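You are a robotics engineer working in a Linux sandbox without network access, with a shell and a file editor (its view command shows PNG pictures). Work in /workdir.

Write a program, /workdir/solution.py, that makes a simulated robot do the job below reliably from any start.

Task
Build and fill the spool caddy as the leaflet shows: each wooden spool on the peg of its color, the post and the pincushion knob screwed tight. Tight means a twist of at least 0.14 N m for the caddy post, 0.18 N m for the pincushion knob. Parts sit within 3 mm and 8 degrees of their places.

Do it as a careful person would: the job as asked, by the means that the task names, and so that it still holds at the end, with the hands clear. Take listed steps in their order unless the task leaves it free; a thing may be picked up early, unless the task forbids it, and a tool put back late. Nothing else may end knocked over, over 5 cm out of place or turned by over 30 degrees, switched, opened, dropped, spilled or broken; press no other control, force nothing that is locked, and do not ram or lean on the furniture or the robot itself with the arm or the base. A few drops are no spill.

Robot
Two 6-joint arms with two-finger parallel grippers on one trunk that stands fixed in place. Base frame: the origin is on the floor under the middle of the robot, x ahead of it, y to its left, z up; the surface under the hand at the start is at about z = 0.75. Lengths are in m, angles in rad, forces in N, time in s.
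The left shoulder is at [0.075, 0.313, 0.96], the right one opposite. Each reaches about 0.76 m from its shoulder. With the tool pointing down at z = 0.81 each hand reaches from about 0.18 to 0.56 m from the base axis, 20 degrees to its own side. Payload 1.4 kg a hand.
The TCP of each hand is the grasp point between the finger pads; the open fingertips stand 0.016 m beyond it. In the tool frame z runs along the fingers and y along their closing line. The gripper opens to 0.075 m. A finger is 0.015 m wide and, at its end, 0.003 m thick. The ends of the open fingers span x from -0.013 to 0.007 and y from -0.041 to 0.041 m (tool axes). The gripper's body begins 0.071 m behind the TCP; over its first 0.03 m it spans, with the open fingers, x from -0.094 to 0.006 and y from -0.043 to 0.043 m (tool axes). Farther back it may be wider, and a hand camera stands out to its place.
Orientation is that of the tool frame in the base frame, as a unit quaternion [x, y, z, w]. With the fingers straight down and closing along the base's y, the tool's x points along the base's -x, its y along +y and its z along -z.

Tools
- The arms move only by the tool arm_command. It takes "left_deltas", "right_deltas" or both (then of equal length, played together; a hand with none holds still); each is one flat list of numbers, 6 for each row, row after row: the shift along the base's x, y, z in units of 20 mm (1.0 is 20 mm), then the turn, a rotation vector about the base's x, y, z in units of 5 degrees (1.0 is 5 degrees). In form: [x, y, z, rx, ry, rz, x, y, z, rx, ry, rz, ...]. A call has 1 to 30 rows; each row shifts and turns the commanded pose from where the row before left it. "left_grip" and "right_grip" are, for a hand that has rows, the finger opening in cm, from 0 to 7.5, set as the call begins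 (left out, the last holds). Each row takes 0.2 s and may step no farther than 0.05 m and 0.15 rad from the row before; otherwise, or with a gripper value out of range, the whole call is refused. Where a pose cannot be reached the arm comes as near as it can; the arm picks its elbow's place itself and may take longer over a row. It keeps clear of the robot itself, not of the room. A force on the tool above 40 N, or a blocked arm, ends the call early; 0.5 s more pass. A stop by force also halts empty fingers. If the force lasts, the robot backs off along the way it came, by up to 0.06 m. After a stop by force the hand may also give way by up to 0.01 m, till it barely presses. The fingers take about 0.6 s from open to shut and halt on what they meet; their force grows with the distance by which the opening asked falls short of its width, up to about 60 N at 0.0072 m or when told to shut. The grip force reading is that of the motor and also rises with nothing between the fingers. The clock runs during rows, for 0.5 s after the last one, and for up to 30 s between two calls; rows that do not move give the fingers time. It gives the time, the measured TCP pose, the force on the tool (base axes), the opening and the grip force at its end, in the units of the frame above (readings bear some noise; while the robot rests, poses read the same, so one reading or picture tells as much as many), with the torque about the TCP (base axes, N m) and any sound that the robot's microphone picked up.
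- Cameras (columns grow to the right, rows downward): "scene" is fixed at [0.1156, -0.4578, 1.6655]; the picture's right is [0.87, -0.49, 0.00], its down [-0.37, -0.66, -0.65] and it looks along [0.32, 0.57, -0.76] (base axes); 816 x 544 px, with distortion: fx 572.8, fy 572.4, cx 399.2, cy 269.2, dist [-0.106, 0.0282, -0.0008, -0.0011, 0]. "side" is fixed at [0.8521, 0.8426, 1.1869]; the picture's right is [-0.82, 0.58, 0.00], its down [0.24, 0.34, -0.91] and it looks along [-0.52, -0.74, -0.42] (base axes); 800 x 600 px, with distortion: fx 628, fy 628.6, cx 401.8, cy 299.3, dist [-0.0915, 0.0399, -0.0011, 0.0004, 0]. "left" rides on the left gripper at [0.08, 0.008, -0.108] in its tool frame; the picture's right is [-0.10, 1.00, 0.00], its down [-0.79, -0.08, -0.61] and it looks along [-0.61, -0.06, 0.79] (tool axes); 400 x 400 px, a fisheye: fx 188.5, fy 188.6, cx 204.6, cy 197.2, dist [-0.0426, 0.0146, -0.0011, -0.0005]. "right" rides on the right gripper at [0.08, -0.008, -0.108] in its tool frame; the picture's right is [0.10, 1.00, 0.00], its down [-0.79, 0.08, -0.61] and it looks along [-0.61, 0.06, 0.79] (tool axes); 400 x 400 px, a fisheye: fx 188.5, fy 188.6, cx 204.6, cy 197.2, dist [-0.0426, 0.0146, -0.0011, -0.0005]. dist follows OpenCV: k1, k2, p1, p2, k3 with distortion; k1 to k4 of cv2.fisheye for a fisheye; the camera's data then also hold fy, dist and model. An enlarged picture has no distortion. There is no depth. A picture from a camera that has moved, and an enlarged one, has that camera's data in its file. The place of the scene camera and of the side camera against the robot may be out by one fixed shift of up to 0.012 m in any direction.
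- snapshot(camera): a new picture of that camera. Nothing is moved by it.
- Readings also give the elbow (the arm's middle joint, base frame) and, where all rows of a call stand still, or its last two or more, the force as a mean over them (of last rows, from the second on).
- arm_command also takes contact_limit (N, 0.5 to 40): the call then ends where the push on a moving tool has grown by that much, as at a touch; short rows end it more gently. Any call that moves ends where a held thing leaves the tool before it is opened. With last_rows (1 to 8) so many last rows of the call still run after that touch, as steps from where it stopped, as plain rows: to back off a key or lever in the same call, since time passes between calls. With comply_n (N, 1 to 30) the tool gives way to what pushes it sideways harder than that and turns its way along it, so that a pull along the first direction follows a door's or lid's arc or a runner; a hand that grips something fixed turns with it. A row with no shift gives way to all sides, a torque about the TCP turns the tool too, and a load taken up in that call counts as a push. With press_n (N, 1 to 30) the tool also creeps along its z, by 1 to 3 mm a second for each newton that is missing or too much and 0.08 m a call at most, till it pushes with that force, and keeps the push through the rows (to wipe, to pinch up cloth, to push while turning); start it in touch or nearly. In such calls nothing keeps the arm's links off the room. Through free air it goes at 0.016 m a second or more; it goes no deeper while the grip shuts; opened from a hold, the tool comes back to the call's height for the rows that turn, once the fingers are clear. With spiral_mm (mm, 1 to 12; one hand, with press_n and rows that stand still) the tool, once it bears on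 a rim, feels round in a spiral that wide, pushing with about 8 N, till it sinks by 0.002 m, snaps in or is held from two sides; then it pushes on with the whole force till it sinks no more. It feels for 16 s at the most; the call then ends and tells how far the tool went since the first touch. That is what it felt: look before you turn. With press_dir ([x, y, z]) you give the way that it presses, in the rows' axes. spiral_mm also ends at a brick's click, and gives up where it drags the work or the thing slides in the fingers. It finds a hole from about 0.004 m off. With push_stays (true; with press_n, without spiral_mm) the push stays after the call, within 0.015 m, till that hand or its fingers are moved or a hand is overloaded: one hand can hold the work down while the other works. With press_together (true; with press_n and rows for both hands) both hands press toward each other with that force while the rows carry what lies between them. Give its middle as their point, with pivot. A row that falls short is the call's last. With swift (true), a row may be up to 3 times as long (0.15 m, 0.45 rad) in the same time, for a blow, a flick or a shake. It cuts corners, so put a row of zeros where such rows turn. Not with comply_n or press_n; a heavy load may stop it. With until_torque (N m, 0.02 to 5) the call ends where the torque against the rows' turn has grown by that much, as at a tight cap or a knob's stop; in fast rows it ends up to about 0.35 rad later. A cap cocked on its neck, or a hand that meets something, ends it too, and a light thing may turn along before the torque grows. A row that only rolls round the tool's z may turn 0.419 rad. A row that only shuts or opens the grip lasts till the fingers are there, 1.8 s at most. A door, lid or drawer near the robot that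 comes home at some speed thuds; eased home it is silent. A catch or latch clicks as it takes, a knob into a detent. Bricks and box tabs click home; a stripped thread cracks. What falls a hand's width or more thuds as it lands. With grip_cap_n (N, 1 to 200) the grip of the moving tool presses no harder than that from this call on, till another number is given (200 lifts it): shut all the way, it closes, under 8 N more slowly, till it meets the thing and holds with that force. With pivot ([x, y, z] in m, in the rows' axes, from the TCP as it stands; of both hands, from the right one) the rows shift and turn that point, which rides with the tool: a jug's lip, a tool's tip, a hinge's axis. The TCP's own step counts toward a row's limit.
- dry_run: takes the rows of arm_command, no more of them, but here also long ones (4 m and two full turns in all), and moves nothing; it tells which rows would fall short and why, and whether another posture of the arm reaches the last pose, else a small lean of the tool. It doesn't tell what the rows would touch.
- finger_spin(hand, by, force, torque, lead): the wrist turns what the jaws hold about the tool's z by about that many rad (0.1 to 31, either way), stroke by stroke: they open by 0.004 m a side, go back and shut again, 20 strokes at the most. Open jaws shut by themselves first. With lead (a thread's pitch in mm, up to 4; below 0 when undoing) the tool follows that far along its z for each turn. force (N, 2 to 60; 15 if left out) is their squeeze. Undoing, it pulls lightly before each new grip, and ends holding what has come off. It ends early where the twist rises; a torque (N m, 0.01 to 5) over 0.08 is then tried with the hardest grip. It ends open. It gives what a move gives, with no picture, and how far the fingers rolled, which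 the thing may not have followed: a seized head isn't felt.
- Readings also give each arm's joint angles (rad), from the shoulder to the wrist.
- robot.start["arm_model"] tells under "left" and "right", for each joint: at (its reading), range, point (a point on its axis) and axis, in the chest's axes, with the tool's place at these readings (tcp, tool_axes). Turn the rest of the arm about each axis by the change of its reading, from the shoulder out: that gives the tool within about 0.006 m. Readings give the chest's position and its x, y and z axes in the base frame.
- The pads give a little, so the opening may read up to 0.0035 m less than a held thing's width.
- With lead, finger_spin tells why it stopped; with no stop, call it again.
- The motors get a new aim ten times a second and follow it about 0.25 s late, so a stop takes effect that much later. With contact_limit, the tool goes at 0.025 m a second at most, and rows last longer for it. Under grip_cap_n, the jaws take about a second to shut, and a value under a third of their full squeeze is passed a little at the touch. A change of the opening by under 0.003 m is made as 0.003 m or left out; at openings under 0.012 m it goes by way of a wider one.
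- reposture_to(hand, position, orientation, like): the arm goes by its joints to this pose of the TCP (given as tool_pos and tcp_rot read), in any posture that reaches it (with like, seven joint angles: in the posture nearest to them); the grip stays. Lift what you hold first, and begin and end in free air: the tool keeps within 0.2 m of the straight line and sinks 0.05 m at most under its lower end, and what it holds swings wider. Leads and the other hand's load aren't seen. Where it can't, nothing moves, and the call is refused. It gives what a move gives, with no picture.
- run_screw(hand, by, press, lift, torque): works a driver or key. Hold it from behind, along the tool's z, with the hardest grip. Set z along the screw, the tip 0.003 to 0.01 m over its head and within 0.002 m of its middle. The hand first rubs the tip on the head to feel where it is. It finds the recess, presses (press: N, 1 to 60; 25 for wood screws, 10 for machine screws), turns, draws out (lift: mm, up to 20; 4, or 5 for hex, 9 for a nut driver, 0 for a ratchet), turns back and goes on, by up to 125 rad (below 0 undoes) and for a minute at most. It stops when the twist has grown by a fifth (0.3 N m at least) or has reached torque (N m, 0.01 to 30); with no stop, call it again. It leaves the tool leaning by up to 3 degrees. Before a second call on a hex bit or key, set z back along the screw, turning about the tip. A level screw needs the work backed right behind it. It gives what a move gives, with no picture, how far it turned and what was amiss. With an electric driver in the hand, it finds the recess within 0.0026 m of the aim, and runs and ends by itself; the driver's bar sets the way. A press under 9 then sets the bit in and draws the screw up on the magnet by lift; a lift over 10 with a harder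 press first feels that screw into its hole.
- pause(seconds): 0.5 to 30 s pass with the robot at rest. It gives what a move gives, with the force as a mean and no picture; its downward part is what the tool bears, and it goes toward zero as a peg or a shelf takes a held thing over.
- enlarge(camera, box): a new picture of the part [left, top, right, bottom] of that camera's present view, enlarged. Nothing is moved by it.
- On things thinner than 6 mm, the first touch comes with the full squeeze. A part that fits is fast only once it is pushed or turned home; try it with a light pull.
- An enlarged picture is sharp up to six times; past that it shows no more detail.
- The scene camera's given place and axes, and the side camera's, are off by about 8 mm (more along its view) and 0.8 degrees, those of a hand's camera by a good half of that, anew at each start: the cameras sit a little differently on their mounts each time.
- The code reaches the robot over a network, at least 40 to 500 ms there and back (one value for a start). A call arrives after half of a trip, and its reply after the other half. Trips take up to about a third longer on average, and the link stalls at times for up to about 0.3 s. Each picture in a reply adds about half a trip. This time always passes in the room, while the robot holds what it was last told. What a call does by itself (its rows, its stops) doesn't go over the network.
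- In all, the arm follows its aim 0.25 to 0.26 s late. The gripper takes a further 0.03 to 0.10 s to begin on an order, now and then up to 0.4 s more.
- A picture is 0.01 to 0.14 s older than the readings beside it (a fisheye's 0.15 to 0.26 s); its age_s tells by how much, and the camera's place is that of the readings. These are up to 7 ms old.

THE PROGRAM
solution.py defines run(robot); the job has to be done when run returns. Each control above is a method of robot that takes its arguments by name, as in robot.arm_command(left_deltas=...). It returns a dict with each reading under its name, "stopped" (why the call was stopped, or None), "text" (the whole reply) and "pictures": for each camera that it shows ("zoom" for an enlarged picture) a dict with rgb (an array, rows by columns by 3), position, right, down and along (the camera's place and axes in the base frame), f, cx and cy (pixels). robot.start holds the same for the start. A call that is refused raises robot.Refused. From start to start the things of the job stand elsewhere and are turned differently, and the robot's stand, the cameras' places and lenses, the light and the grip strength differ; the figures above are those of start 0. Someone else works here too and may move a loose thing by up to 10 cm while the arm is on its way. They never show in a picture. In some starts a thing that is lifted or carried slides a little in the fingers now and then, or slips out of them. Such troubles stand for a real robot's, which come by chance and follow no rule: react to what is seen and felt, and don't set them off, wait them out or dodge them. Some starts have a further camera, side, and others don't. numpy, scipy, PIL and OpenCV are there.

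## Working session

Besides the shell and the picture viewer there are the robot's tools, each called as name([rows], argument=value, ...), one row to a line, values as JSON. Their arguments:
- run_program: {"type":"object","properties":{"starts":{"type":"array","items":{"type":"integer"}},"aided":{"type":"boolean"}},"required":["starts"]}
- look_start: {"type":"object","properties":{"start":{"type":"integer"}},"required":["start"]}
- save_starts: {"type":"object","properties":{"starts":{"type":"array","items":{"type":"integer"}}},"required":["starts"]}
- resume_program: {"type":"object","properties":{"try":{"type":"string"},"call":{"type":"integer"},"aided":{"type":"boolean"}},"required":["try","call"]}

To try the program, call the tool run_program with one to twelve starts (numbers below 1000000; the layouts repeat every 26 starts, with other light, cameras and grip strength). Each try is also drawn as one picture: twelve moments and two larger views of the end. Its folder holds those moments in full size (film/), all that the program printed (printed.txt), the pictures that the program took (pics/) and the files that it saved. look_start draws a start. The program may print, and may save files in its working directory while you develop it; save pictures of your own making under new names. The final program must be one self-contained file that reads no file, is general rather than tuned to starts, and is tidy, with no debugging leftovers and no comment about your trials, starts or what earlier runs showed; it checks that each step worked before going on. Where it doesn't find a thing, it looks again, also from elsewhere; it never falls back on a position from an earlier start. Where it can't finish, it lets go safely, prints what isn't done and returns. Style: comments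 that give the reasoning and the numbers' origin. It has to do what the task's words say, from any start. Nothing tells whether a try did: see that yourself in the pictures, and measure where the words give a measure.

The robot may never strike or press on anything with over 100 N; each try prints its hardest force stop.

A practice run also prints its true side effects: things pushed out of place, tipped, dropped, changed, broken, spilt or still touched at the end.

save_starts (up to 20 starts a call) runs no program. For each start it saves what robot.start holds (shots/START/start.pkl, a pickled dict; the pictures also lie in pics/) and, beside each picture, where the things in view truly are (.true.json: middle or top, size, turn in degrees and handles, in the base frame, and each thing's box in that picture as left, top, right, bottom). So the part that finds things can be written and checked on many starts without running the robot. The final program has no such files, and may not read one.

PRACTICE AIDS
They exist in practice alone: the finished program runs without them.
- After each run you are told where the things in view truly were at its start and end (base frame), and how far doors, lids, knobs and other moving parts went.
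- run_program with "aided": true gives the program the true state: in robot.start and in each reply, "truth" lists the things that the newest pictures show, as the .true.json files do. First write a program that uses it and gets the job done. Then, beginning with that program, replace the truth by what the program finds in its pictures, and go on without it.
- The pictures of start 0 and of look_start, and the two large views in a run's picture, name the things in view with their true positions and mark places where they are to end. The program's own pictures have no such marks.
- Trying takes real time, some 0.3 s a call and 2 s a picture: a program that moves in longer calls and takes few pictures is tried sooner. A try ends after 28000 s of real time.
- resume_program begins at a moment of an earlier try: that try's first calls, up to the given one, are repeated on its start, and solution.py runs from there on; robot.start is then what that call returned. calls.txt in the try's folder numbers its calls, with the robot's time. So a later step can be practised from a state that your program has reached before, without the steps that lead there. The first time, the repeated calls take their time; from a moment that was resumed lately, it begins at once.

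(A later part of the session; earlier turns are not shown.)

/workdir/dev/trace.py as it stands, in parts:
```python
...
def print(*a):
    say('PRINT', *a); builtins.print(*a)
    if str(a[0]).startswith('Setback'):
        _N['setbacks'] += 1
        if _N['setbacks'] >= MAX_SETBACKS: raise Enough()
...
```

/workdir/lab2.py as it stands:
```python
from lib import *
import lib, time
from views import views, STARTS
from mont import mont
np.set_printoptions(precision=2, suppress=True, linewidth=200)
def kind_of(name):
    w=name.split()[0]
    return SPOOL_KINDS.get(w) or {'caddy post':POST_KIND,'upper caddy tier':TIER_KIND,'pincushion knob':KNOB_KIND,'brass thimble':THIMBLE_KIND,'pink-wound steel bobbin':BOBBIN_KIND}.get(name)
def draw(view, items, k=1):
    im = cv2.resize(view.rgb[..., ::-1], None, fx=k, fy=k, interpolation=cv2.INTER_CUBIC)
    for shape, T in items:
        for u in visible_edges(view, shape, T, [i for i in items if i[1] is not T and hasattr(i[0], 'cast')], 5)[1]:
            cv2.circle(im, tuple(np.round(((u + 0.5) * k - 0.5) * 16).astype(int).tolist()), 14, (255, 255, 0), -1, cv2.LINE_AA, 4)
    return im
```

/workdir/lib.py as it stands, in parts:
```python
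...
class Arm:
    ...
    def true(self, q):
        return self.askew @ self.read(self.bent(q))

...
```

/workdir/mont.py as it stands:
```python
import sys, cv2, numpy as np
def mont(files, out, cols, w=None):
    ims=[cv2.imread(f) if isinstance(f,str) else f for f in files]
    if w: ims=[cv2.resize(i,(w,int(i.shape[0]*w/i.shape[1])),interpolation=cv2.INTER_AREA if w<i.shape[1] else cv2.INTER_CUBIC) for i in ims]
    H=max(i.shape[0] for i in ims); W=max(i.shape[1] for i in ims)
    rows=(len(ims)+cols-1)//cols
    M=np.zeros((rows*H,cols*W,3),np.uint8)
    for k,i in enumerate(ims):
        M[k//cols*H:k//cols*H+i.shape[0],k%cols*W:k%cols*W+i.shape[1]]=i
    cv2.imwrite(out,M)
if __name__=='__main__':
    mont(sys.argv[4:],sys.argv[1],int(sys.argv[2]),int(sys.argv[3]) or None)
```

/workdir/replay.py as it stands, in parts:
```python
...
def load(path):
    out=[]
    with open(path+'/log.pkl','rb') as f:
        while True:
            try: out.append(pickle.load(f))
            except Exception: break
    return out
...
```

```bash
cd /workdir && cat src/65_lookout.py
```

```text
# ---------------------------------------------------------------------------------------------
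# Keeping the world up to date: the first survey, searching, and checking on what is known.
# ---------------------------------------------------------------------------------------------

# The table within the arms' reach is searched in patches, each enlarged on its own.
PATCHES, PATCH_HALF = np.stack(grid([0.33, 0.63], [0.0, -0.3, 0.3, -0.58, 0.58], [TABLE]), -1), 0.18


class Lookout:
    def __init__(self, rig, world, planner):
        self.rig, self.world, self.planner = rig, world, planner
        self.mirages = []       # (kind, place) of sightings at which the fingers found nothing

    def go(self, arm, q, load=None, grip=None, floor=None):
        """Brings the arm exactly to the joints q by a clear way."""
        arm.grip = arm.grip if grip is None else grip
        self.rig.arrive(arm, q, self.planner.route(arm, arm.true(q + LEAD_IN), load, floor), grip=grip)

    def park(self, *arms, floor=None):
        for arm in arms:
            if np.abs(arm.goal - arm.home).max() > 0.02:
                self.rig.move(arm, self.planner.route(arm, arm.true(arm.home), floor=floor))

    def screened(self, view, point):
        """The view with the leaflet masked, if that stands between the camera and this point."""
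        leaflet = self.world.leaflet
        if leaflet is not None and carry(inverse(leaflet @ SHEET), np.array([view.eye, point]))[:, 2].prod() < 0:
            view.cover(carry(leaflet, LEAFLET.outlines[0]))
        return view

    def look(self, name, points):
        return self.screened(self.rig.look(name, points), points.mean(0))

    def in_sight(self, name, points, others=()):
        """The share of these points that a camera would show, told without taking a picture."""
        view = self.screened(self.rig.masked(name, self.rig.lenses[name], points.mean(0)), points.mean(0))
        return (view.shows(view.project(points)) & ~in_front(view.eye, points, others)).mean()

    # The first survey.

    def survey(self):
        rig, world = self.rig, self.world
        self.park(*rig.arms)
        self.spot_base()
        self.overview()
        rough = world.base.T
        sightings = [self.watch_base(arm) for arm in rig.arms]
        for name in rig.fixed:
            view, fit = self.sight_base(name)
            if fit and length(view.project(carry(fit.T, BASE.rims)) - view.project(carry(rough, BASE.rims))).mean() > 2 * MM * view.scale(rough[:3, 3]):
                raise Trouble('the base was moved while the arms took their bearings from it')
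        world.base.T = on_table(calibrate(rig.arms, sightings, rough))
        self.overview()
        self.search()

    def sight_base(self, name):
        base = self.world.base.T[:3, 3]
        view = self.look(name, ball(base, 0.125))
        return view, find_base(view, base, 0.07)

    def spot_base(self):
        """Finds the base roughly, anywhere on the table."""
        middle = np.array([0.5, 0.0, TABLE])
        for name in self.rig.cameras:
            self.world.base.T = ring_of_colours(self.rig.look(name, ball(middle, 0.42)), middle, 0.42, TABLE + 0.02)
            if self.world.base.T is not None:
                view, fit = self.sight_base(name)
                if fit:
                    self.world.base.T = on_table(lowered(fit.T, view.eye, fit.T[2, 3] - TABLE))
                    return
        raise Trouble('the caddy base is not to be seen')

    def overview(self):
        """Sets the cameras right by the base, and finds the leaflet and the boards."""
        world, base, views = self.world, self.world.base.T, []
        for name in self.rig.cameras:
            _, fit = self.sight_base(name)
            if fit:
                views.append(self.rig.look(name, ball(base[:3, 3] + 0.05 * UP, 0.42)))
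                views[-1].T = base @ inverse(fit.T) @ views[-1].T
                if name in self.rig.fixed:
                    self.rig.fixed[name] = views[-1].T
        world.leaflet = find_leaflet(views, base) if views else None
        if world.leaflet is None:
            raise Trouble('the leaflet, which the arms have to miss, is not to be made out')
        for view in views:
            view.cover(carry(world.leaflet, LEAFLET.outlines[0]))
        world.boards = find_boards(views, base)

    def watch_base(self, arm):
        """Sightings of the base from nine stands; on the way the camera is shown the fingers."""
        sightings, fingers = [], []
        for i, q in enumerate(self.planner.stands(arm, 9)):
            self.go(arm, q, grip={1: 0.06, 3: 0.02, 5: 0.04}.get(i, WIDEST), floor=TABLE + 0.115)
            if arm.grip < WIDEST:
                points = np.vstack([*both_fingers(FINGER + 0.004 * UP, arm.opening + 0.024), ball(0.017 * UP, 0.022)])
                view = View(self.rig.enlarge(arm.name, arm.camera_read, points), arm.camera_read)
                fingers.append((view, Outline(*both_fingers(FINGER, arm.opening))))
            view, fit = self.sight_base(arm.name)
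            if fit:
                # Beyond the picture's own doubt the joints scatter by about half a millimetre.
                spread = np.linalg.inv(fit.information) + np.linalg.inv(doubt(0.5 * MM, 0.002))
                sightings.append((arm.q, arm.way, inverse(view.T) @ fit.T, np.linalg.cholesky(np.linalg.inv(spread)).T))
        self.park(arm, floor=TABLE + 0.115)
        if len(sightings) < 5:
            raise Trouble(f'the {arm.name} camera does not see the base')
        place_camera(arm, fingers)
        return sightings

    # Loose parts.

    def search(self, names=None, thorough=False):
        """Looks for all parts whose place is not known; a thorough search takes in the tops of base and tier."""
        world = self.world
        patches = [(None, centre, PATCH_HALF) for centre in PATCHES]
        patches += [(host, host.T[:3, 3] + top * UP, host.kind.shape.radius)
                    for host, top in ((world.base, 0.02), (world.tier, 0.007)) if thorough and host.T is not None]
        for name in names or self.rig.cameras:
            kinds = dict.fromkeys(part.kind for part in world.parts if part.T is None)
            found = [sighting for patch in patches if kinds for sighting in self.scan(name, kinds, *patch)]
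            tried = list(self.mirages)
            for _, kind, place, host in sorted(found, key=lambda sighting: -sighting[0]):
                part = next((part for part in world.parts if part.kind is kind and part.T is None), None)
                eye = self.rig.camera(name)[:3, 3]
                known = in_front(eye, lowered(pose(position=place), eye, 0.017)[None, :3, 3], world.shapes(host))[0]
                if part and not known and not any(other is kind and length(spot - place) < 0.015 for other, spot in tried):
                    tried.append((kind, place))
                    view = self.look(name, ball(place, 1.4 * kind.shape.span + 0.02))
                    fit = recognise(view, kind, place, 0.012 + 0.4 * kind.shape.span, world.shapes())
                    if fit:
                        part.T = world.settled(kind, fit.T, view.eye)

    def scan(self, name, kinds, host, centre, half):
        """Sightings within reach on one patch of the table, or of a host's top: (clearness, kind, place, host)."""
        points = centre + half * np.stack(grid([-1, 0, 1], [-1, 0, 1], [0]), -1)
        if self.in_sight(name, points) < 0.2:
            return []
        view = self.look(name, points)
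        # The leaflet's pictures would pass for parts; but real ones may lean on its lowest 5 cm.
        view.cover(carry(self.world.leaflet @ SHEET @ shift(x=0.025), SHEET_CORNERS * [5 / 6, 1, 1]))
        for thing in self.world.things(host):
            if thing.middle[2] > centre[2]:
                view.cover(carry(thing.T, thing.kind.shape.rims))
        return [(clearness, kind, place, host) for kind in kinds for clearness, place in sightings(view, kind, centre, half)
                if abs(place[1]) < 0.7 and any(length((place - arm.mount)[:2]) < 0.8 for arm in self.rig.arms)]

    def hunt(self, part):
        """Searches till the part is found: from home, then from stands all round the base."""
        self.park(*self.rig.arms)
        for thorough in False, True:
            if part.T is None:
                self.search(thorough=thorough)
        for arm in self.rig.arms:
            for q in self.planner.stands(arm, 4) if part.T is None else ():
                if part.T is None:
                    self.go(arm, q, floor=TABLE + 0.115)
                    self.search([arm.name], thorough=True)
            self.park(arm)
        if part.T is None:
            self.mirages.clear()
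            raise Trouble(f'the {part.kind.name} is not to be found')

    def confirm(self, part, names):
        """Measures a part anew with the first of these cameras that shows it. False if it has gone."""
        kind, others, missed = part.kind, self.world.shapes(part), False
        for name in names:
            if self.in_sight(name, carry(part.T, kind.shape.rims), others) < 0.6:
                continue
            view = self.look(name, kind.shape.around(part.T, 0.025))
            fit = refit(view, kind, part.T, 0.006 if part.seat else 0.012, others)
            if not part.seat and not (fit and fit.support > kind.support + 0.15):
                fit = best_fit(fit, recognise(view, kind, part.middle, 0.025, others))
            if fit:
                # A camera that is far off does not improve on what is known, unless the part has moved.
                T = self.world.settled(kind, fit.T, view.eye)
                if not part.seat and (length(part.middle - view.eye) < 0.35 or length(kind.shape.middle(T) - part.middle) > 0.008):
                    part.T = T
                return True
            missed = True
        return not missed

    def review(self, parts, names):
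        """Checks on these loose parts, which someone may have moved, and looks for any that have gone."""
        gone = [part for part in parts if not self.confirm(part, names)]
        for part in gone:
            part.T = None
        if gone:
            self.search()

    # The caddy, and parts on their way to it.

    def locate_caddy(self, names, turned=0.0):
        """Measures the caddy anew; it may have been turned clockwise by up to so much, or moved by someone."""
        world, shape = self.world, self.world.caddy()
        for radius, yaws in (0.015, np.arange(12, -13 - turned / DEG, -4)), (0.13, np.arange(0, 360, 8)):
            for name in sorted(names, key=lambda name: radius > 0.1 and name not in self.rig.fixed):
                base = world.base.T
                if self.in_sight(name, carry(base, BASE.rims)) < 0.4:
                    continue
                view = self.look(name, np.r_[ball(base[:3, 3], 0.09 + radius), base[None, :3, 3] + shape.height * UP])
                for reach, turns in (radius, yaws), (0.012, np.arange(-6, 7, 3)):
                    base, _ = max((slide(view, shape, base @ turn(2, yaw * DEG), reach) for yaw in turns), key=lambda trial: trial[1])
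                    base = lowered(base, view.eye, base[2, 3] - TABLE)
                fit = Fit([(view, shape)], base, doubt(0.005, (0.012, 0.012, 0.05)))
                if fit.support > 0.4 and coloured(view, shape, fit.T, PEG_COLOURS[:-1]):
                    world.follow(world.base, fit.T)
                    return
        raise Trouble('the caddy is not to be made out')

    def in_hand(self, arm, part, held):
        """The pose in the tool frame of a part that should be at held."""
        view = self.look(arm.name, part.kind.shape.around(arm.tool @ held, 0.012))
        fit = arm.holding and refit_held(view, part.kind, arm.tool @ held, arm.tool)
        if not fit:
            raise Trouble(f'the {part.kind.name} is not to be seen in the hand')
        return inverse(arm.tool) @ fit.T

    def gauge(self, arm, part, seat, held=None):
        """The part's pose measured against its host, and its pose in the hand if it is held; None if it is not there.

        Part and host are seen in the same pictures, so the arm's errors drop out. The hand's camera is
        weak on distance; cameras that look from other sides make up for that.
        """
        world, host, kind = self.world, seat.host, part.kind
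        shape = TIER_WITH_STUD if host is world.tier else BASE_WITH_POST if world.post.tight else BASE
        others = world.shapes(part, host, world.post if world.post.tight else None)
        T = seat.pose if held is None else arm.tool @ held
        points = np.r_[kind.shape.around(T, 0.008), ball(seat.pose[:3, 3] + seat.peg * UP, 0.045), ball(host.T[:3, 3], 0.045)]
        view = self.look(arm.name, points)
        T = seat.pose if held is None else arm.tool @ held
        correction = register(view, shape, host.T, 0.012, others + [(kind.shape, T)])
        if correction is None:
            raise Trouble(f'the {host.kind.name} is not where it was')
        tool, around = correction @ arm.tool, others + [(shape, host.T)]
        fit = refit(view, kind, part.T, 4 * MM, around) if held is None else refit_held(view, kind, tool @ held, tool, around)
        if not fit:
            return None, None
        sights = [(view, kind.shape)]
        for name in self.rig.cameras_from(arm)[1:]:
            if self.in_sight(name, carry(fit.T, kind.shape.rims), others) > 0.3 and self.in_sight(name, carry(host.T, shape.rims)) > 0.3:
                view = self.look(name, np.r_[points, host.kind.shape.around(host.T, 0.0)])
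                if register(view, shape, host.T, 0.008, others + [(kind.shape, fit.T)]) is not None:
                    sights.append((view, kind.shape))
        T = Fit(sights, fit.T, doubt(0.003, 0.06), around, reaches=(4, 3, 2, 2)).T
        relative = inverse(host.T) @ T
        world.follow(host, inverse(correction) @ host.T)
        return host.T @ relative, inverse(tool) @ T
```

```bash
cd /workdir && cat src/70_job.py; cat dev/trace.py dev/opt.py dev/log.py
```

```text
# ---------------------------------------------------------------------------------------------
# The job.
# ---------------------------------------------------------------------------------------------

SQUEEZE = 0.009     # asking for this much less than a part's width gives the full grip
GAP = 0.003         # a part is lined up this far above the tip of its peg
THREAD = 0.0032     # post and knob rest this high until they are screwed down, which takes three turns
# How closely a correction has to meet the wanted shift (m) and turn (rad): tilt matters less than place.
EXACT = np.array([1e-4, 1e-4, 1e-4, 0.01, 0.01, 0.01])


def misplacement(part, T, target):
    """The step from the part's pose T to target. Only the tier's yaw counts, and that by quarter turns."""
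    yaw = wrap(yaw_of(target) - yaw_of(T), np.pi / 2) if part.kind is TIER_KIND else 0.0
    return np.r_[target[:3, 3] - T[:3, 3], np.cross(T[:3, 2], UP)[:2], yaw]


class Job:
    def __init__(self, robot):
        self.rig, self.world = Rig(robot), World()
        self.planner = Planner(self.world, self.rig.arms)
        self.lookout = Lookout(self.rig, self.world, self.planner)
        self.carried = None     # the step whose part is in a hand
        self.upset = False      # whether something went wrong and has not been cleared up

    # Small moves.

    def hover(self, grasp):
        self.lookout.park(*(arm for arm in self.rig.arms if arm is not grasp.arm))
        self.lookout.go(grasp.arm, grasp.arm.solve(shift(z=HOVER) @ grasp.tool), grip=grasp.opening)

    def descend(self, arm, tool):
        q = arm.solve(tool)
        self.rig.arrive(arm, q, arm.line(arm.true(q + LEAD_IN), 0.06))

    def rise(self, arm, by=HOVER, speed=0.06):
        self.rig.move(arm, arm.line(shift(z=by) @ arm.true(arm.goal), speed))

    def let_go(self, grasp):
        self.carried = None
        self.rig.move(grasp.arm, grip=grasp.width + LET_GO)
        self.rise(grasp.arm)

    # Taking a part and putting it somewhere.

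    def take(self, step):
        """Picks the step's part up. False if a close look shows that the step has to be planned anew."""
        part, arm, before = step.part, step.grasp.arm, step.part.T
        self.hover(step.grasp)
        self.lookout.review(self.world.loose(part.middle, 0.22), self.rig.cameras_from(arm))
        step.grasp = grasp = self.planner.adjusted(part, step.grasp, before)
        if not grasp:
            return False
        self.descend(arm, grasp.tool)
        self.rig.move(arm, grip=grasp.width - SQUEEZE)
        if not arm.holding:
            self.lookout.mirages.append((part.kind, part.middle))
            part.T = None
            raise Trouble(f'the fingers missed the {part.kind.name}')
        self.carried = step
        self.rise(arm)
        grasp.held = self.lookout.in_hand(arm, part, grasp.held)
        return True

    def bring(self, step):
        """Carries the part to just above its goal. It may slide on the way, and the plan then follows."""
        part, grasp, arm = step.part, step.grasp, step.grasp.arm
        yaws = HEADINGS if tilt_of(step.goal) < 15 * DEG else np.array([0, -10, 10]) * DEG
        for _ in range(3):
            plan = self.planner.carrying(part, [grasp], step.goal, step.seat, yaws)
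            if not plan:
                break
            above = shift(z=step.seat.peg + 0.014 if step.seat else 0.03) @ plan.goal
            self.lookout.go(arm, arm.solve(above @ inverse(grasp.held)), (part, grasp.held))
            planned, grasp.held = grasp.held, self.lookout.in_hand(arm, part, grasp.held)
            if length((planned - grasp.held)[:3, 3]) < 0.005 and length((planned - grasp.held)[:3, 2]) < 6 * DEG:
                step.goal = plan.goal
                return
        raise Trouble(f'the {part.kind.name} sits badly in the hand')

    def set_down(self, step):
        """Sets the part on the ground, aiming a millimetre low so that it does not drop."""
        self.descend(step.grasp.arm, shift(z=-MM) @ step.goal @ inverse(step.grasp.held))
        step.part.T = step.goal
        self.let_go(step.grasp)

    def measure(self, step):
        """The step that would take the held part to its seat, and where its foot is."""
        arm = step.grasp.arm
        T, held = self.lookout.gauge(arm, step.part, step.seat, step.grasp.held) if arm.holding else (None, None)
        if T is None:
            raise Trouble(f'the {step.part.kind.name} is not to be seen in the hand')
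        step.grasp.held = held
        return misplacement(step.part, T, step.seat.pose), (arm.tool @ held)[:3, 3]

    def line_up(self, step, aside):
        """Brings the part's bore over the peg, or aside of it toward the camera. Gives its height over the seat."""
        arm, exact = step.grasp.arm, EXACT * [1, 1, 1, 1, 1, 1 if step.part.kind is TIER_KIND else 100]
        for tries in range(7):
            move, foot = self.measure(step)
            height = -move[2]
            move[:3] += (step.seat.peg + GAP) * UP + aside * unit((self.rig.camera(arm.name)[:3, 3] - foot) * [1, 1, 0])
            # Bores find their pegs from about 1.1 mm off.
            if length(move[:2]) < (0.45 if tries < 4 else 0.8) * MM and abs(move[2]) < 2 * MM and length(move[3:]) < (2 if tries < 4 else 3) * DEG:
                return height, foot
            if length(move[:3]) > 0.03 or length(move[3:]) > 12 * DEG:
                break
            # The shoulder's yaw has the most play, so it is left alone in small corrections.
            free = np.r_[length(move[:2]) > 0.004 or length(move[3:]) > 3 * DEG, np.ones(5)]
            self.rig.arrive(arm, np.where(free, arm.now + arm.share(foot, move, free, exact), arm.goal), led=free)
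        raise Trouble(f'the {step.part.kind.name} cannot be lined up with its peg')

    def put_on(self, step):
        part, seat, arm = step.part, step.seat, step.grasp.arm
        for aside in 0.0, MM, -MM:
            height, foot = self.line_up(step, aside)
            # The first 5 mm onto the peg. A joint that would have to turn round, and so lose its place, stays still.
            down = np.r_[0, 0, seat.peg - 0.005 - height, 0, 0, 0]
            onward = arm.share(foot, down, np.ones(6), EXACT) * arm.way > 0
            self.rig.move(arm, np.linspace(arm.goal, arm.goal + arm.share(foot, down, onward, EXACT), 4)[1:])
            move, _ = self.measure(step)
            if -move[2] < seat.peg - 0.0025 and length(move[:2]) < 0.0025:
                break
            self.rise(arm, 0.012)
        else:
            raise Trouble(f'the {part.kind.name} does not go onto its peg')
        self.rise(arm, move[2] + (THREAD if part.press else 0) - MM, 0.03)
        part.seat, part.T = seat, seat.pose
        self.let_go(step.grasp)
        self.inspect(arm, part, THREAD if part.press else 0.0)

    def inspect(self, arm, part, height):
        """Makes sure that a part which was let go sits on its seat, at this height."""
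        T, _ = self.lookout.gauge(arm, part, part.seat)
        if T is None:
            self.lookout.park(arm)
            sits = self.lookout.confirm(part, self.rig.cameras)
        else:
            off = misplacement(part, T, shift(z=height) @ part.seat.pose)
            sits = length(off[:2]) < 2.5 * MM and abs(off[2]) < 2.5 * MM and length(off[3:]) < 6 * DEG
            part.T = part.seat.pose @ turn(2, -off[5])
        if not sits:
            part.seat, part.T = None, T
            raise Trouble(f'the {part.kind.name} does not sit right')

    # Turning, clockwise only: that is what tightens, so turning the caddy undoes nothing.

    def reach_for(self, part):
        """Puts the open fingers round a seated part. Gives the grasp and how far a stroke from it can go."""
        for _ in range(3):
            (grasp, sweep), before = self.planner.turning(part), part.middle
            self.hover(grasp)
            self.lookout.locate_caddy(self.rig.cameras_from(grasp.arm))
            if length(part.middle - before) < 0.008:
                grasp.tool = pose(position=part.middle - before) @ grasp.tool
                self.descend(grasp.arm, grasp.tool)
                return grasp, sweep
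        raise Trouble('the caddy does not stay in one place')

    def stroke(self, grasp, angle, press=0.0):
        """Grips, turns, lets go and comes back. Gives how far the caddy turned along."""
        arm, base, centre = grasp.arm, self.world.base, (grasp.tool @ PAD)[:3, 3]
        if length((base.T[:3, 3] - centre)[:2]) > 0.008:
            raise Trouble('the caddy has shifted')
        arc = arm.solve(about(centre, turn(2, np.linspace(0, -angle, int(angle / 0.11) + 2))) @ grasp.tool)
        self.rig.move(arm, grip=grasp.width - SQUEEZE, settle=1)
        if not arm.holding:
            raise Trouble('the fingers missed what they were to turn')
        self.rig.move(arm, np.r_[arm.pressing(np.r_[arc[:1], arc, arc[-1:]], centre, press), arc[-1:]], settle=0)
        self.rig.move(arm, grip=grasp.opening, settle=1)
        self.rig.move(arm, arc[::-1], settle=1)
        yaw = yaw_of(base.T)
        self.lookout.locate_caddy(self.rig.cameras_from(arm), angle)
        return wrap(yaw - yaw_of(base.T))

    def screw(self, part):
        """Turns the part until the whole caddy turns with it, though it is pressed onto the table."""
        grasp, sweep = self.reach_for(part)
        for turned in np.arange(0, 6 * 360 * DEG, sweep):
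            if self.stroke(grasp, sweep, part.press) > 25 * DEG:
                break
            # Long past three turns it is the fingers that slip, at about 0.3 N m or more. If the caddy
            # follows them once it is not pressed, that shows that the thread is home.
            if turned > 4 * 360 * DEG and self.stroke(grasp, sweep) > 25 * DEG:
                self.stroke(grasp, sweep, part.press)
                break
        else:
            raise Trouble(f'the {part.kind.name} does not get tight')
        self.rise(grasp.arm)
        T, _ = self.lookout.gauge(grasp.arm, part, part.seat)
        if T is not None and (T - part.seat.pose)[2, 3] > THREAD / 2:
            raise Trouble(f'the {part.kind.name} binds before it is down')
        part.tight = True

    def turn_caddy(self, angle):
        grasp, sweep = self.reach_for(self.world.knob if self.world.knob.tight else self.world.post)
        while angle > 8 * DEG:
            # The hand's give and the slip of the pads lose about 4 degrees a stroke.
            turned = self.stroke(grasp, min(angle + 4 * DEG, sweep))
            if turned < 3 * DEG:
                raise Trouble('the caddy does not turn')
            angle -= turned
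        self.rise(grasp.arm)

    # The whole.

    def install(self, part):
        """Takes a part to its seat in as many steps as that needs."""
        for steps in range(8):
            if part.seat:
                return part.done or self.screw(part)
            if part.T is None:
                self.lookout.hunt(part)
            # With each step taken, a more awkward move is accepted rather than yet another step.
            step = self.planner.next_step(part, 4 + steps) or self.planner.slack and self.planner.clearing(part)
            if not step:
                raise Trouble(f'no hand can get at the {part.kind.name}')
            if step.spin:
                self.turn_caddy(step.spin)
            elif self.take(step):
                self.bring(step)
                self.put_on(step) if step.seat else self.set_down(step)
        raise Trouble(f'the {part.kind.name} does not get any nearer to its seat')

    def unload(self):
        """Sets down what a hand still holds after a mishap: on a free spot, or else where it was taken."""
        step, grasp, arm = self.carried, self.carried.grasp, self.carried.grasp.arm
        self.rig.move(arm)
        if not arm.holding:
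            step.part.T, self.carried = None, None
            return
        self.rise(arm, 0.035)
        with suppress(Trouble):
            self.lookout.locate_caddy(self.rig.cameras)
            grasp.held = self.lookout.in_hand(arm, step.part, grasp.held)
        self.carried = self.planner.aside(step.part, [grasp]) or Step(step.part, grasp, grasp.tool @ grasp.held, 0.0)
        self.lookout.go(arm, arm.solve(shift(z=0.03) @ self.carried.goal @ inverse(grasp.held)), (step.part, grasp.held))
        self.set_down(self.carried)

    def recover(self):
        """Gets the hands empty and clear, and takes stock."""
        if self.carried:
            self.unload()
        for arm in self.rig.arms:
            if arm.tool[2, 3] < TABLE + 0.2:
                if arm.holding:
                    self.rig.move(arm, grip=arm.opening + 0.004 + LET_GO)
                self.rise(arm)
        self.lookout.park(*self.rig.arms)
        if self.surveyed:
            self.lookout.locate_caddy(self.rig.cameras, np.pi / 2)
            self.lookout.review(self.world.loose(self.world.base.middle, np.inf), self.rig.cameras)
        self.upset = False

    def persist(self, task, *arguments, attempts=5):
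        """Tries a task till it works, clearing up in between and planning a little differently each time."""
        for attempt in range(attempts):
            self.planner.whim, self.planner.slack = 0.4 * attempt, 0.002 * attempt
            try:
                if self.upset:
                    self.recover()
                task(*arguments)
                return True
            except Trouble as trouble:
                print(f'Setback: {trouble}.')
                self.upset = True
        return False

    def turn_back(self, yaw):
        """Turns the caddy on till it faces as it did."""
        angle = (yaw_of(self.world.base.T) - yaw) % (2 * np.pi)
        if abs(wrap(angle)) > 20 * DEG:
            self.turn_caddy(angle)

    def run(self):
        world = self.world
        self.surveyed = False
        self.surveyed = self.persist(self.lookout.survey, attempts=3)
        if self.surveyed:
            yaw = yaw_of(world.base.T)
            # A second round makes up for what went wrong in the first, or was upset later.
            for _ in range(2):
                for part in world.parts:
                    if not part.done and world.ready_for(part):
                        self.persist(self.install, part)
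                if world.knob.tight:
                    self.persist(self.turn_back, yaw)
                self.persist(self.check, attempts=2)
                if all(part.done for part in world.parts):
                    break
        undone = [part.kind.name for part in world.parts if not part.done]
        print('Not done: ' + ', '.join(undone) + '.' if undone else 'The caddy is built and filled.')

    def check(self):
        """With the hands clear, makes sure that all that only sits on its peg is still there."""
        self.recover()
        for part in self.world.parts:
            if part.seat and not part.press and part is not self.world.tier and not self.lookout.confirm(part, self.rig.cameras):
                part.seat, part.T = None, None


def run(robot):
    Job(robot).run()
MAX_SETBACKS, RESUME, ONLY_SURVEY = 12, None, False
_U6 = np.repeat([1000, 1 / DEG], 3)
_N = {'setbacks': 0}
class Enough(BaseException): pass
def print(*a):
    say('PRINT', *a); builtins.print(*a)
    if str(a[0]).startswith('Setback'):
        _N['setbacks'] += 1
        if _N['setbacks'] >= MAX_SETBACKS: raise Enough()
def after(cls, name):
    def deco(f):
        old = getattr(cls, name) if cls else globals()[name]
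        def new(*a, **k):
            t = time.process_time(); r = old(*a, **k); _N['cpu'] = time.process_time() - t; f(r, *a, **k); return r
        setattr(cls, name, new) if cls else globals().__setitem__(name, new)
    return deco
def short(part): return part.kind.name.replace(' spool', '').split()[-1]
def where(part): return 'none' if part.T is None else '%s t%.0f' % ((part.middle * 1000).round().astype(int), tilt_of(part.T) / DEG)
def vs_truth(look, part):
    truth = look.rig.robot.truth
    if 'caddy base' not in truth or part.T is None: return ''
    word = {'upper tier': 'tier', 'caddy post': 'post'}.get(part.kind.name, part.kind.name.split()[0])
    cands = [t for t in truth.values() if word in t['name'].split()]
    if not cands: return '?'
    b = truth['caddy base']; B = shift(*b['centre'][:2], TABLE) @ turn(2, b['yaw'] * DEG)
    p = carry(shift(*(B - look.world.base.T)[:3, 3]), part.middle[None])[0]
    t = min(cands, key=lambda t: length(p - t['centre']))
    return 'err %s t%d' % (((p - t['centre']) * 1000).round().astype(int), t['tilt'])
@after(Lookout, 'overview')
def _(r, s):
    w = s.world; rel = inverse(w.base.T) @ w.leaflet
    say('overview base', w.base.T[:2, 3] * 1000, yaw_of(w.base.T) / DEG, 'true', [s.rig.robot.truth.get('caddy base', {}).get(k) for k in ('centre', 'yaw')], 'leaflet', w.leaflet[:2, 3] * 1000, yaw_of(w.leaflet) / DEG,
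        'boards', [(b[:2, 3] * 1000).round().tolist() + [round(yaw_of(b) / DEG)] for b in w.boards], 'true', [(t['centre'][:2], t['yaw']) for t in s.rig.robot.truth.values() if 'board' in t['name']])
@after(None, 'calibrate')
def _(r, arms, sightings, base):
    for arm, own in zip(arms, sightings):
        e = np.array([between(arm.true(q - arm.play * way) @ arm.camera @ seen, r) * _U6 for q, way, seen, w in own])
        say('calib', arm.name, len(own), 'rms', np.sqrt((e ** 2).mean(0)), 'offset', arm.offset * 1000)
@after(Lookout, 'search')
def _(r, s, names=None, thorough=False):
    say('search', names, thorough, 'cpu', _N['cpu'], '; '.join('%s %s' % (short(p), vs_truth(s, p) or where(p)) for p in s.world.parts if not p.seat))
@after(Lookout, 'confirm')
def _(r, s, part, names):
    if not r: say('  GONE', short(part), where(part))
@after(Planner, 'next_step')
def _(r, s, part, limit):
    if not r: return say('plan', short(part), where(part), 'NONE')
    t = r.grasp.tool
    say('plan', short(part), where(part), r.grasp.arm.name, 'cost', float(r.cost), 'spin %.0f' % (r.spin / DEG) if r.spin else 'seat' if r.seat else 'stage %s t%.0f' % (r.goal[:2, 3], tilt_of(r.goal) / DEG),
        'pitch %.0f open %.0f' % (np.arctan2(-t[2, 0], -t[2, 2]) / DEG, r.grasp.opening * 1000), 'q', r.grasp.arm.solve(t), 'cpu', _N['cpu'])
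@after(Planner, 'adjusted')
def _(r, s, part, grasp, before):
    say('  hover', 'gone' if part.T is None else (part.middle - part.kind.shape.middle(before)) * 1000, where(part), 'ok' if r else 'REPLAN')
@after(Job, 'descend')
def _(r, s, arm, tool): say('  down err', between(tool, arm.tool)[:3] * 1000, 'F', arm.force)
@after(Lookout, 'in_hand')
def _(r, s, arm, part, held): say('  held', (r - held)[:3, 3] * 1000, 'swing %.1f' % (length((r - held)[:3, 2]) / DEG), 'open %.1f/%.1f' % (arm.opening * 1000, arm.grip * 1000), 'sup', _N.get('sup'))
@after(None, 'refit_held')
def _(r, *a): _N['sup'] = r and float(r.support)
@after(None, 'register')
def _(r, *a): _N['reg'] = _N.get('reg', '') + ('+' if r is not None else '-')
@after(Lookout, 'gauge')
def _(r, s, arm, part, seat, held=None):
    reg = _N.pop('reg', '')
    if r[0] is None: return say('  gauge NONE', reg)
    m = -misplacement(part, r[0], seat.pose) * _U6; R = turn(2, -heading_of(-arm.tool[:3, 0] + arm.tool[:3, 2]))[:3, :3]
    say('  gauge' if held is not None else '  inspect', R @ m[:3], 'lean', R @ m[3:], reg, 'sup', _N['sup'] if held is not None else '', 'dheld', (r[1] - held)[:3, 3] * 1000 if held is not None else '')
@after(Job, 'stroke')
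def _(r, s, grasp, angle, press=0.0):
    tr = s.rig.robot.truth
    say('  stroke %.0f' % (angle / DEG), press, 'caddy %.1f' % (r / DEG), 'off', (s.world.base.T - grasp.tool @ PAD)[:2, 3] * 1000, [tr[k]['yaw'] for k in ('caddy base', 'caddy post', 'upper caddy tier', 'pincushion knob') if k in tr])
@after(Job, 'persist')
def _(r, s, task, *a, **k):
    if r and a and isinstance(a[0], Thing): save_state(s.rig.robot, str(s.world.parts.index(a[0])), s)
    if r and task.__name__ == 'new' or task.__name__ == 'survey':
        save_state(s.rig.robot, 'survey', s)
        if ONLY_SURVEY: raise Enough()
@logged
def run(robot):
    try:
        if robot.start['clock'] > 1:
            job = load_state(robot, RESUME); Lookout.survey = lambda s: None
        else: job = Job(robot)
        _N['job'] = job
        job.run()
    except Enough: say('ENOUGH')
MAX_SETBACKS = 3
import pickle, time, traceback, io, sys, builtins
np.set_printoptions(precision=2, suppress=True, linewidth=220)
class Logged:
    """Wraps the robot: records every call for offline replay."""
    def __init__(s, robot):
        s.r = robot; s.start = robot.start; s.Refused = robot.Refused; s.f = open('log.pkl', 'wb'); s.n = 0; s.truth = {}
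        s.clock = robot.start['clock']; s.put('start', {}, robot.start)
    def put(s, name, k, r):
        r = dict(r); r['pictures'] = {c: {**p, 'rgb': cv2.imencode('.png', p['rgb'])[1]} for c, p in r.get('pictures', {}).items()}
        pickle.dump((name, k, r), s.f); s.f.flush(); s.clock = r.get('clock', s.clock); s.n += 1
        for t in r.get('truth', []): s.truth[t['name'] + (str(t['centre']) if 'bobbin' in t['name'] else '')] = t
    def __getattr__(s, name):
        def f(**k):
            try: r = getattr(s.r, name)(**k)
            except s.Refused as e:
                pickle.dump((name, k, {'refused': str(e)}), s.f); s.f.flush(); raise
            s.put(name, k, r); return r
        return f
_OUT, _REPLAY = [], []
def say(*a):
    line = ' '.join(('%.2f' % x if isinstance(x, float) else str(x)) for x in a)
    if _OUT: _OUT[0].write('[%d %.0f] ' % (_OUT[1].n, _OUT[1].clock) + line + '\n'); _OUT[0].flush()
    else: builtins.print('[%d]' % _REPLAY[0].n if _REPLAY else '', line)
def logged(main):
    def run(robot):
        if type(robot).__name__ == 'Replay': _REPLAY[:] = [robot]; return main(robot)
        r = Logged(robot); _OUT[:] = [open('say.txt', 'w'), r]; t = time.time()
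        try: main(r)
        except Exception: say(traceback.format_exc()); print(traceback.format_exc()[-700:])
        say('real time', time.time() - t)
    return run
def draw(view, items, k=2):
    im = cv2.resize(view.rgb[..., ::-1], None, fx=k, fy=k, interpolation=cv2.INTER_CUBIC)
    for shape, T in items:
        for u in visible_edges(view, shape, T, [i for i in items if i[1] is not T and hasattr(i[0], 'cast')], 5)[1]:
            cv2.circle(im, tuple(np.round(((u + 0.5) * k - 0.5) * 16).astype(int).tolist()), 14, (255, 255, 0), -1, cv2.LINE_AA, 4)
    return im


_KINDS = {k.name: k for k in [BASE_KIND, POST_KIND, TIER_KIND, KNOB_KIND, BOBBIN_KIND, THIMBLE_KIND, *SPOOL_KINDS.values()]}
class _P(pickle.Pickler):
    def persistent_id(s, o):
        if o is s.robot: return 'robot'
        if isinstance(o, Kind): return 'k:' + o.name
        if isinstance(o, np.ndarray) and o.dtype == np.uint8 and o.ndim == 3: return 'z:%d,%d,%d' % o.shape
        if isinstance(o, (type, Shape, type(say))):
            for k, v in globals().items():
                if v is o and k[0] != '_': return 'g:' + k
class _U(pickle.Unpickler):
    def persistent_load(s, k):
        return s.robot if k == 'robot' else _KINDS[k[2:]] if k[0] == 'k' else np.zeros(eval(k[2:]), np.uint8) if k[0] == 'z' else globals()[k[2:]]
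def save_state(robot, name, state):
    if not _OUT: return
    with open('state_%s.pkl' % name, 'wb') as f:
        p = _P(f); p.robot = robot; p.dump(state)
    say('STATE', name, 'after call', robot.n - 1)
def load_state(robot, path):
    u = _U(open(path, 'rb')); u.robot = robot; return u.load()
```

```bash
cd /workdir && cat runs/018_start4/say.txt | cut -c1-420; cat edit.py; cat rp.py; cat pics.py
```

```text
[13 6] overview base [523.35  13.07] -91.15 true [[0.521, 0.018, 0.775], -92.0] leaflet [659.03  30.54] 0.02 boards [[531.0, 255.0, 11], [589.0, -201.0, 27], [57.0, 558.0, 1]] true [([0.531, 0.26], -79.0)]
[59 96] calib left 9 rms [0.31 0.18 0.26 0.04 0.05 0.06] offset [  5.39   9.66  -0.18   4.39   1.94 -46.69]
[59 96] calib right 9 rms [0.21 0.23 0.3  0.05 0.05 0.03] offset [-7.49  6.28 -3.76 -0.52 46.28 14.5 ]
[67 96] overview base [520.08  21.38] -91.08 true [[0.521, 0.018, 0.775], -92.0] leaflet [655.62  38.68] 0.05 boards [[527.0, 263.0, 11], [556.0, -212.0, 1], [53.0, 568.0, 0]] true [([0.531, 0.26], -79.0), ([0.54, -0.195], -90.0)]
[94 96] search None False cpu 18.52 post err [-2 -2  0] t91; green err [-1  0  0] t0; yellow err [-2  0  0] t0; orange err [-3  0  0] t0; red err [-2  0  0] t0; white err [170  97  -6] t0; purple err [-2  0  0] t0; blue err [-2  2  0] t0; tier err [2 0 0] t0; knob err [2 2 0] t0; bobbin err [ 1 -2  0] t0; bobbin err [-5 -5 -9] t0; bobbin err [3 0 0] t0; thimble err [ 3  1 -1] t0
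[94 96] STATE survey after call 93
[94 96] plan post [328 379 764] t91 left cost 1.54 seat pitch -45 open 53 q [-0.29  0.59  1.03 -0.16  0.77  1.77] cpu 0.67
[99 129]   hover [ 0.77 -0.68  0.78] [328 378 765] t93 ok
[100 133]   down err [ 2.06 -0.49  8.81] F [-3.2 -2.5 18.1]
[103 138] PRINT Setback: the left arm was stopped: stopped in row 4 (left hand): the held thing left the tool; the commanded pose is now the measured one.
[131 146] search None False cpu 2.11 post err [-2 -2  1] t91; green err [-2  0  0] t0; yellow err [-2  0  0] t0; orange err [-2  1  0] t0; red err [-2  0  0] t0; white err [170  97  -6] t0; purple err [-2  0  0] t0; blue err [-2  2  0] t0; tier err [1 0 0] t0; knob err [2 2 0] t0; bobbin err [ 0 -2  0] t0; bobbin err [-5 -5 -9] t0; bobbin err [3 0 0] t0; thimble err [ 3  1 -1] t0
[131 146] plan post [334 380 765] t90 left cost 1.10 seat pitch -45 open 44 q [-0.28  0.6   1.01 -0.15  0.77  1.77] cpu 0.60
[136 163]   hover [ 0.83 -0.43  0.36] [335 380 765] t93 ok
[138 166] PRINT Setback: the left arm was stopped: stopped in row 6 (left hand): the force on the tool passed its limit at 40 N (the readings are from after the stop); the commanded pose is now the measured one.
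[155 173] plan post [335 380 765] t93 left cost 1.19 seat pitch -45 open 44 q [-0.28  0.59  1.02 -0.16  0.77  1.79] cpu 0.59
[160 186]   hover [-0.19 -0.18  0.51] [334 379 766] t94 ok
[161 190]   down err [ 7.74 -3.49  7.68] F [ 1.4 -2.2 14.5]
[164 193] PRINT Setback: the caddy post is not to be seen in the hand.
[164 193] ENOUGH
[164 193] real time 417.40
def sub(p, *pairs):
    p='/workdir/src/'+p if '/' not in p else p
    s=open(p).read()
    for a,b in pairs:
        assert s.count(a)==1,(p,a,s.count(a))
        s=s.replace(a,b)
    open(p,'w').write(s)
def swap(p, start, end, new):
    """replace from start marker up to (not including) end marker"""
    p='/workdir/src/'+p if '/' not in p else p
    s=open(p).read(); assert s.count(start)==1,(start,s.count(start)); a=s.index(start); b=s.index(end,a+1) if end else len(s)
    open(p,'w').write(s[:a]+new+s[b:])
# offline replay of a run with its own solution.py (or the present one): from rp import *; S,R=start('018_start4')
import sys,glob,types,builtins,numpy as np,cv2
from replay import *
from mont import mont
def start(run,own=True,until=None):
    path=glob.glob('runs/'+run+'*')[0]
    S=types.ModuleType('S'); sys.modules['S']=S
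    exec(compile(open(path+'/solution.py' if own else 'solution.py').read(),'solution.py','exec'),S.__dict__)
    return S,Replay(path,until)
def go(S,R,quiet=True):
    if quiet: S.say=lambda *a:None
    try: S.run(R)
    except Ended as e: print(e)
    return S._N.get('job')
# montage of logged pictures: pics.py run call call ...
import sys,cv2,numpy as np
from replay import *
from mont import mont
import glob
L=load(glob.glob('runs/'+sys.argv[1]+'*')[0]); ims=[]
for a in sys.argv[2:]:
    for n in (range(int(a.split('-')[0]),int(a.split('-')[1])+1) if '-' in a else [int(a)]):
        if n<len(L) and L[n][0]=='enlarge':
            im=np.ascontiguousarray(unpack(L[n][2])['pictures']['zoom']['rgb'][...,::-1]); cv2.putText(im,'%d %s'%(n,L[n][1]['camera']),(3,22),0,0.8,(0,255,255),2); ims.append(im)
mont(ims,'v/pics.png',min(len(ims),4),min(400,1400//min(len(ims),4)))
```

```bash
cd /workdir && ls shots && python3 - <<'E'
import json,glob
for n in range(16):
    seen={}
    for f in glob.glob(f'shots/{n}/**/*.true.json',recursive=True):
        d=json.load(open(f)); d=d if isinstance(d,list) else d.get('things',d)
        for t in d: seen[t['name']]=t
    print(n,[(k,t['size'],[round(x,3) for x in t['centre'][:2]],t['yaw']) for k,t in seen.items() if 'board' in k or 'tray' in k])
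    if n==0: print([(k,t['size']) for k,t in seen.items()])
E
cat t11.py | head -40; cat t13.py
```

```text
0
1
10
11
12
13
14
15
2
3
4
5
6
7
8
9
0 [('spool board', [0.19, 0.19, 0.009], [0.53, 0.315], -90.0)]
[('caddy base', [0.176, 0.176, 0.05]), ('green wooden spool', [0.03, 0.029, 0.04]), ('white wooden spool', [0.03, 0.029, 0.04]), ('red wooden spool', [0.03, 0.029, 0.04]), ('purple wooden spool', [0.03, 0.029, 0.04]), ('yellow wooden spool', [0.03, 0.029, 0.04]), ('blue wooden spool', [0.03, 0.029, 0.04]), ('orange wooden spool', [0.03, 0.029, 0.04]), ('upper caddy tier', [0.106, 0.106, 0.021]), ('pink-wound steel bobbin', [0.021, 0.02, 0.012]), ('brass thimble', [0.019, 0.019, 0.021]), ('caddy post', [0.03, 0.03, 0.11]), ('pincushion knob', [0.046, 0.046, 0.045]), ('spool board', [0.19, 0.19, 0.009])]
1 [('spool board', [0.19, 0.19, 0.009], [0.53, 0.365], -90.0)]
2 [('spool board', [0.19, 0.19, 0.009], [0.53, 0.315], -90.0)]
3 [('bobbin board', [0.21, 0.21, 0.016], [0.54, -0.145], -90.0)]
4 [('spool board', [0.19, 0.19, 0.009], [0.531, 0.26], -79.0)]
5 [('spool board', [0.19, 0.19, 0.009], [0.53, 0.315], -90.0)]
6 [('spool board', [0.19, 0.19, 0.009], [0.534, 0.324], -89.0)]
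7 [('spool board', [0.19, 0.19, 0.009], [0.53, 0.415], -90.0)]
8 [('spool board', [0.19, 0.19, 0.009], [0.53, 0.365], -90.0)]
9 [('bobbin board', [0.21, 0.21, 0.016], [0.54, -0.095], -90.0)]
10 [('spool board', [0.19, 0.19, 0.009], [0.53, 0.315], -90.0)]
11 [('spool board', [0.19, 0.19, 0.009], [0.519, 0.273], -89.0)]
12 [('spool board', [0.19, 0.19, 0.009], [0.364, 0.456], -45.0)]
13 [('spool board', [0.19, 0.19, 0.009], [0.533, 0.417], -88.0)]
14 [('spool board', [0.19, 0.19, 0.009], [0.53, 0.215], -90.0)]
15 [('spool board', [0.19, 0.19, 0.009], [0.53, 0.365], -90.0)]
from lab2 import *
import sys
bad=[]; cam=sys.argv[1]
for n in map(int,sys.argv[2:]):
    base,out=views(n); line=[]; tb=[t for o in out for t in o.get('truth',[]) if t['name']=='caddy base'][0]; off=np.r_[base[:2,3]-tb['centre'][:2],0]
    for o in out:
        if o['kind']!='close' or (o['cam']=='scene')!=(cam=='scene'): continue
        t=o['thing']; k=kind_of(t['name'])
        if not k: continue
        v=o['v']; c=np.array(t['centre'])+off; near=v.on_level(v.project(c+np.random.default_rng(1).uniform(-.004,.004,3)),TABLE+0.018)
        t0=time.time(); f=recognise(v,k,near,0.008+0.4*k.shape.span); dt=time.time()-t0
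        if f:
            e=(k.shape.middle(f.T)-c)*1000; tl=tilt_of(f.T)/DEG; tt=t['tilt']
            if k.either_end: tl=min(tl,180-tl); tt=min(tt,180-tt)
            wrong=length(e)>9 or abs(tl-tt)>8
        if not f or wrong:
            print(n,k.name,t['tilt'],o['cam'],(e,round(tl),round(f.support,2)) if f else None); bad.append(draw(v,[(k.shape,f.T)] if f else []))
        else: line.append((length(e),f.support,dt))
    line=np.array(line); print(n,'ok',len(line),'mean',line.mean(0),'max',line.max(0),'minsup',line[:,1].min().round(2))
if bad: mont(bad[:18],'v/a%s.png'%sys.argv[2],6,250)
# planner on the true layouts
from lab2 import *
from lay import things
import pickle,sys
def make(n,rng=None):
    start=pickle.load(open(f'shots/{n}/start.pkl','rb')); arms=[Arm(a,start) for a in ('left','right')]
    for a in arms: a.goal=a.home
    w=World(); rng=rng or np.random.default_rng(n)
    for t in things(n):
        c=np.array(t['centre']); k=kind_of(t['name'])
        if t['name']=='caddy base': w.base.T=shift(c[0],c[1],TABLE)@turn(2,np.radians(t['yaw']))
        elif 'board' in t['name']: w.boards.append(shift(c[0],c[1],TABLE)@turn(2,np.radians(t['yaw'])))
        elif k:
            p=[p for p in w.parts if p.kind is k and p.T is None]
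            if p: p[0].T=k.shape.placed(c,rng.uniform(0,6.28) if t['tilt']>5 else np.radians(t['yaw']),np.radians(t['tilt']))
    for p in w.parts:
        if p.T is not None: p.T=w.settled(p.kind,p.T,p.T[:3,3]+UP)
    a=45*DEG if n==12 else 0
    w.leaflet=shift(*w.base.T[:3,3])@turn(2,a)@shift(0.13)
    return w,arms
if __name__=='__main__':
  for n in map(int,sys.argv[1:]):
    w,arms=make(n); P=Planner(w,arms); out=[]; t0=time.time(); worst=0
    for p in w.parts:
        if p.T is None: out.append('?'); p.seat=w.free_seats(p)[0]; p.T=p.seat.pose; continue
        txt=p.kind.name.split()[-1 if p.kind.colour=='walnut' else 0][:3]+(str(round(tilt_of(p.T)/DEG)) if tilt_of(p.T)>0.2 else '')+':'
        for k in range(6):
            t1=time.time(); s=P.next_step(p,4+k); worst=max(worst,time.time()-t1)
            if not s: txt+='FAIL(%d)'%len(P.grasps(p,p.T)); break
            if s.spin: w.follow(w.base,w.base.T@turn(2,-s.spin)); txt+='T%d '%round(s.spin/DEG); continue
            arm=s.grasp.arm
            try:
                arm.goal=P.route(arm,shift(z=HOVER)@s.grasp.tool)[-1]
                arm.goal=P.route(arm,shift(z=(s.seat.peg if s.seat else 0)+0.012)@s.goal@inverse(s.grasp.held),(p,s.grasp.held))[-1]
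            except Trouble: txt+='NOWAY'
            p.T=s.goal; arm.goal=arm.solve(shift(z=HOVER)@s.goal@inverse(s.grasp.held))
            txt+=arm.name[0].upper()+('%.0f'%s.cost if s.seat else 'u' if tilt_of(p.T)<0.2 else 'f')
            if s.seat: break
        p.seat=s.seat if s and s.seat else w.free_seats(p)[0]; p.T=p.seat.pose
        if p.press: g,stroke=P.turning(p); p.tight=True; txt+='/%s%d,%d'%(g.arm.name[0],round(stroke/DEG),g.width*1000)
        out.append(txt)
    print(n,' '.join(out),'| %.0fs %.0fs'%(time.time()-t0,worst),flush=True)
```

```bash
cd /workdir && python3 pics.py 018_start4 60-66 && ls runs/018_start4
```

```text
calls.txt
film
film.png
log.pkl
pics
printed.txt
say.txt
solution.py
state_survey.pkl
```

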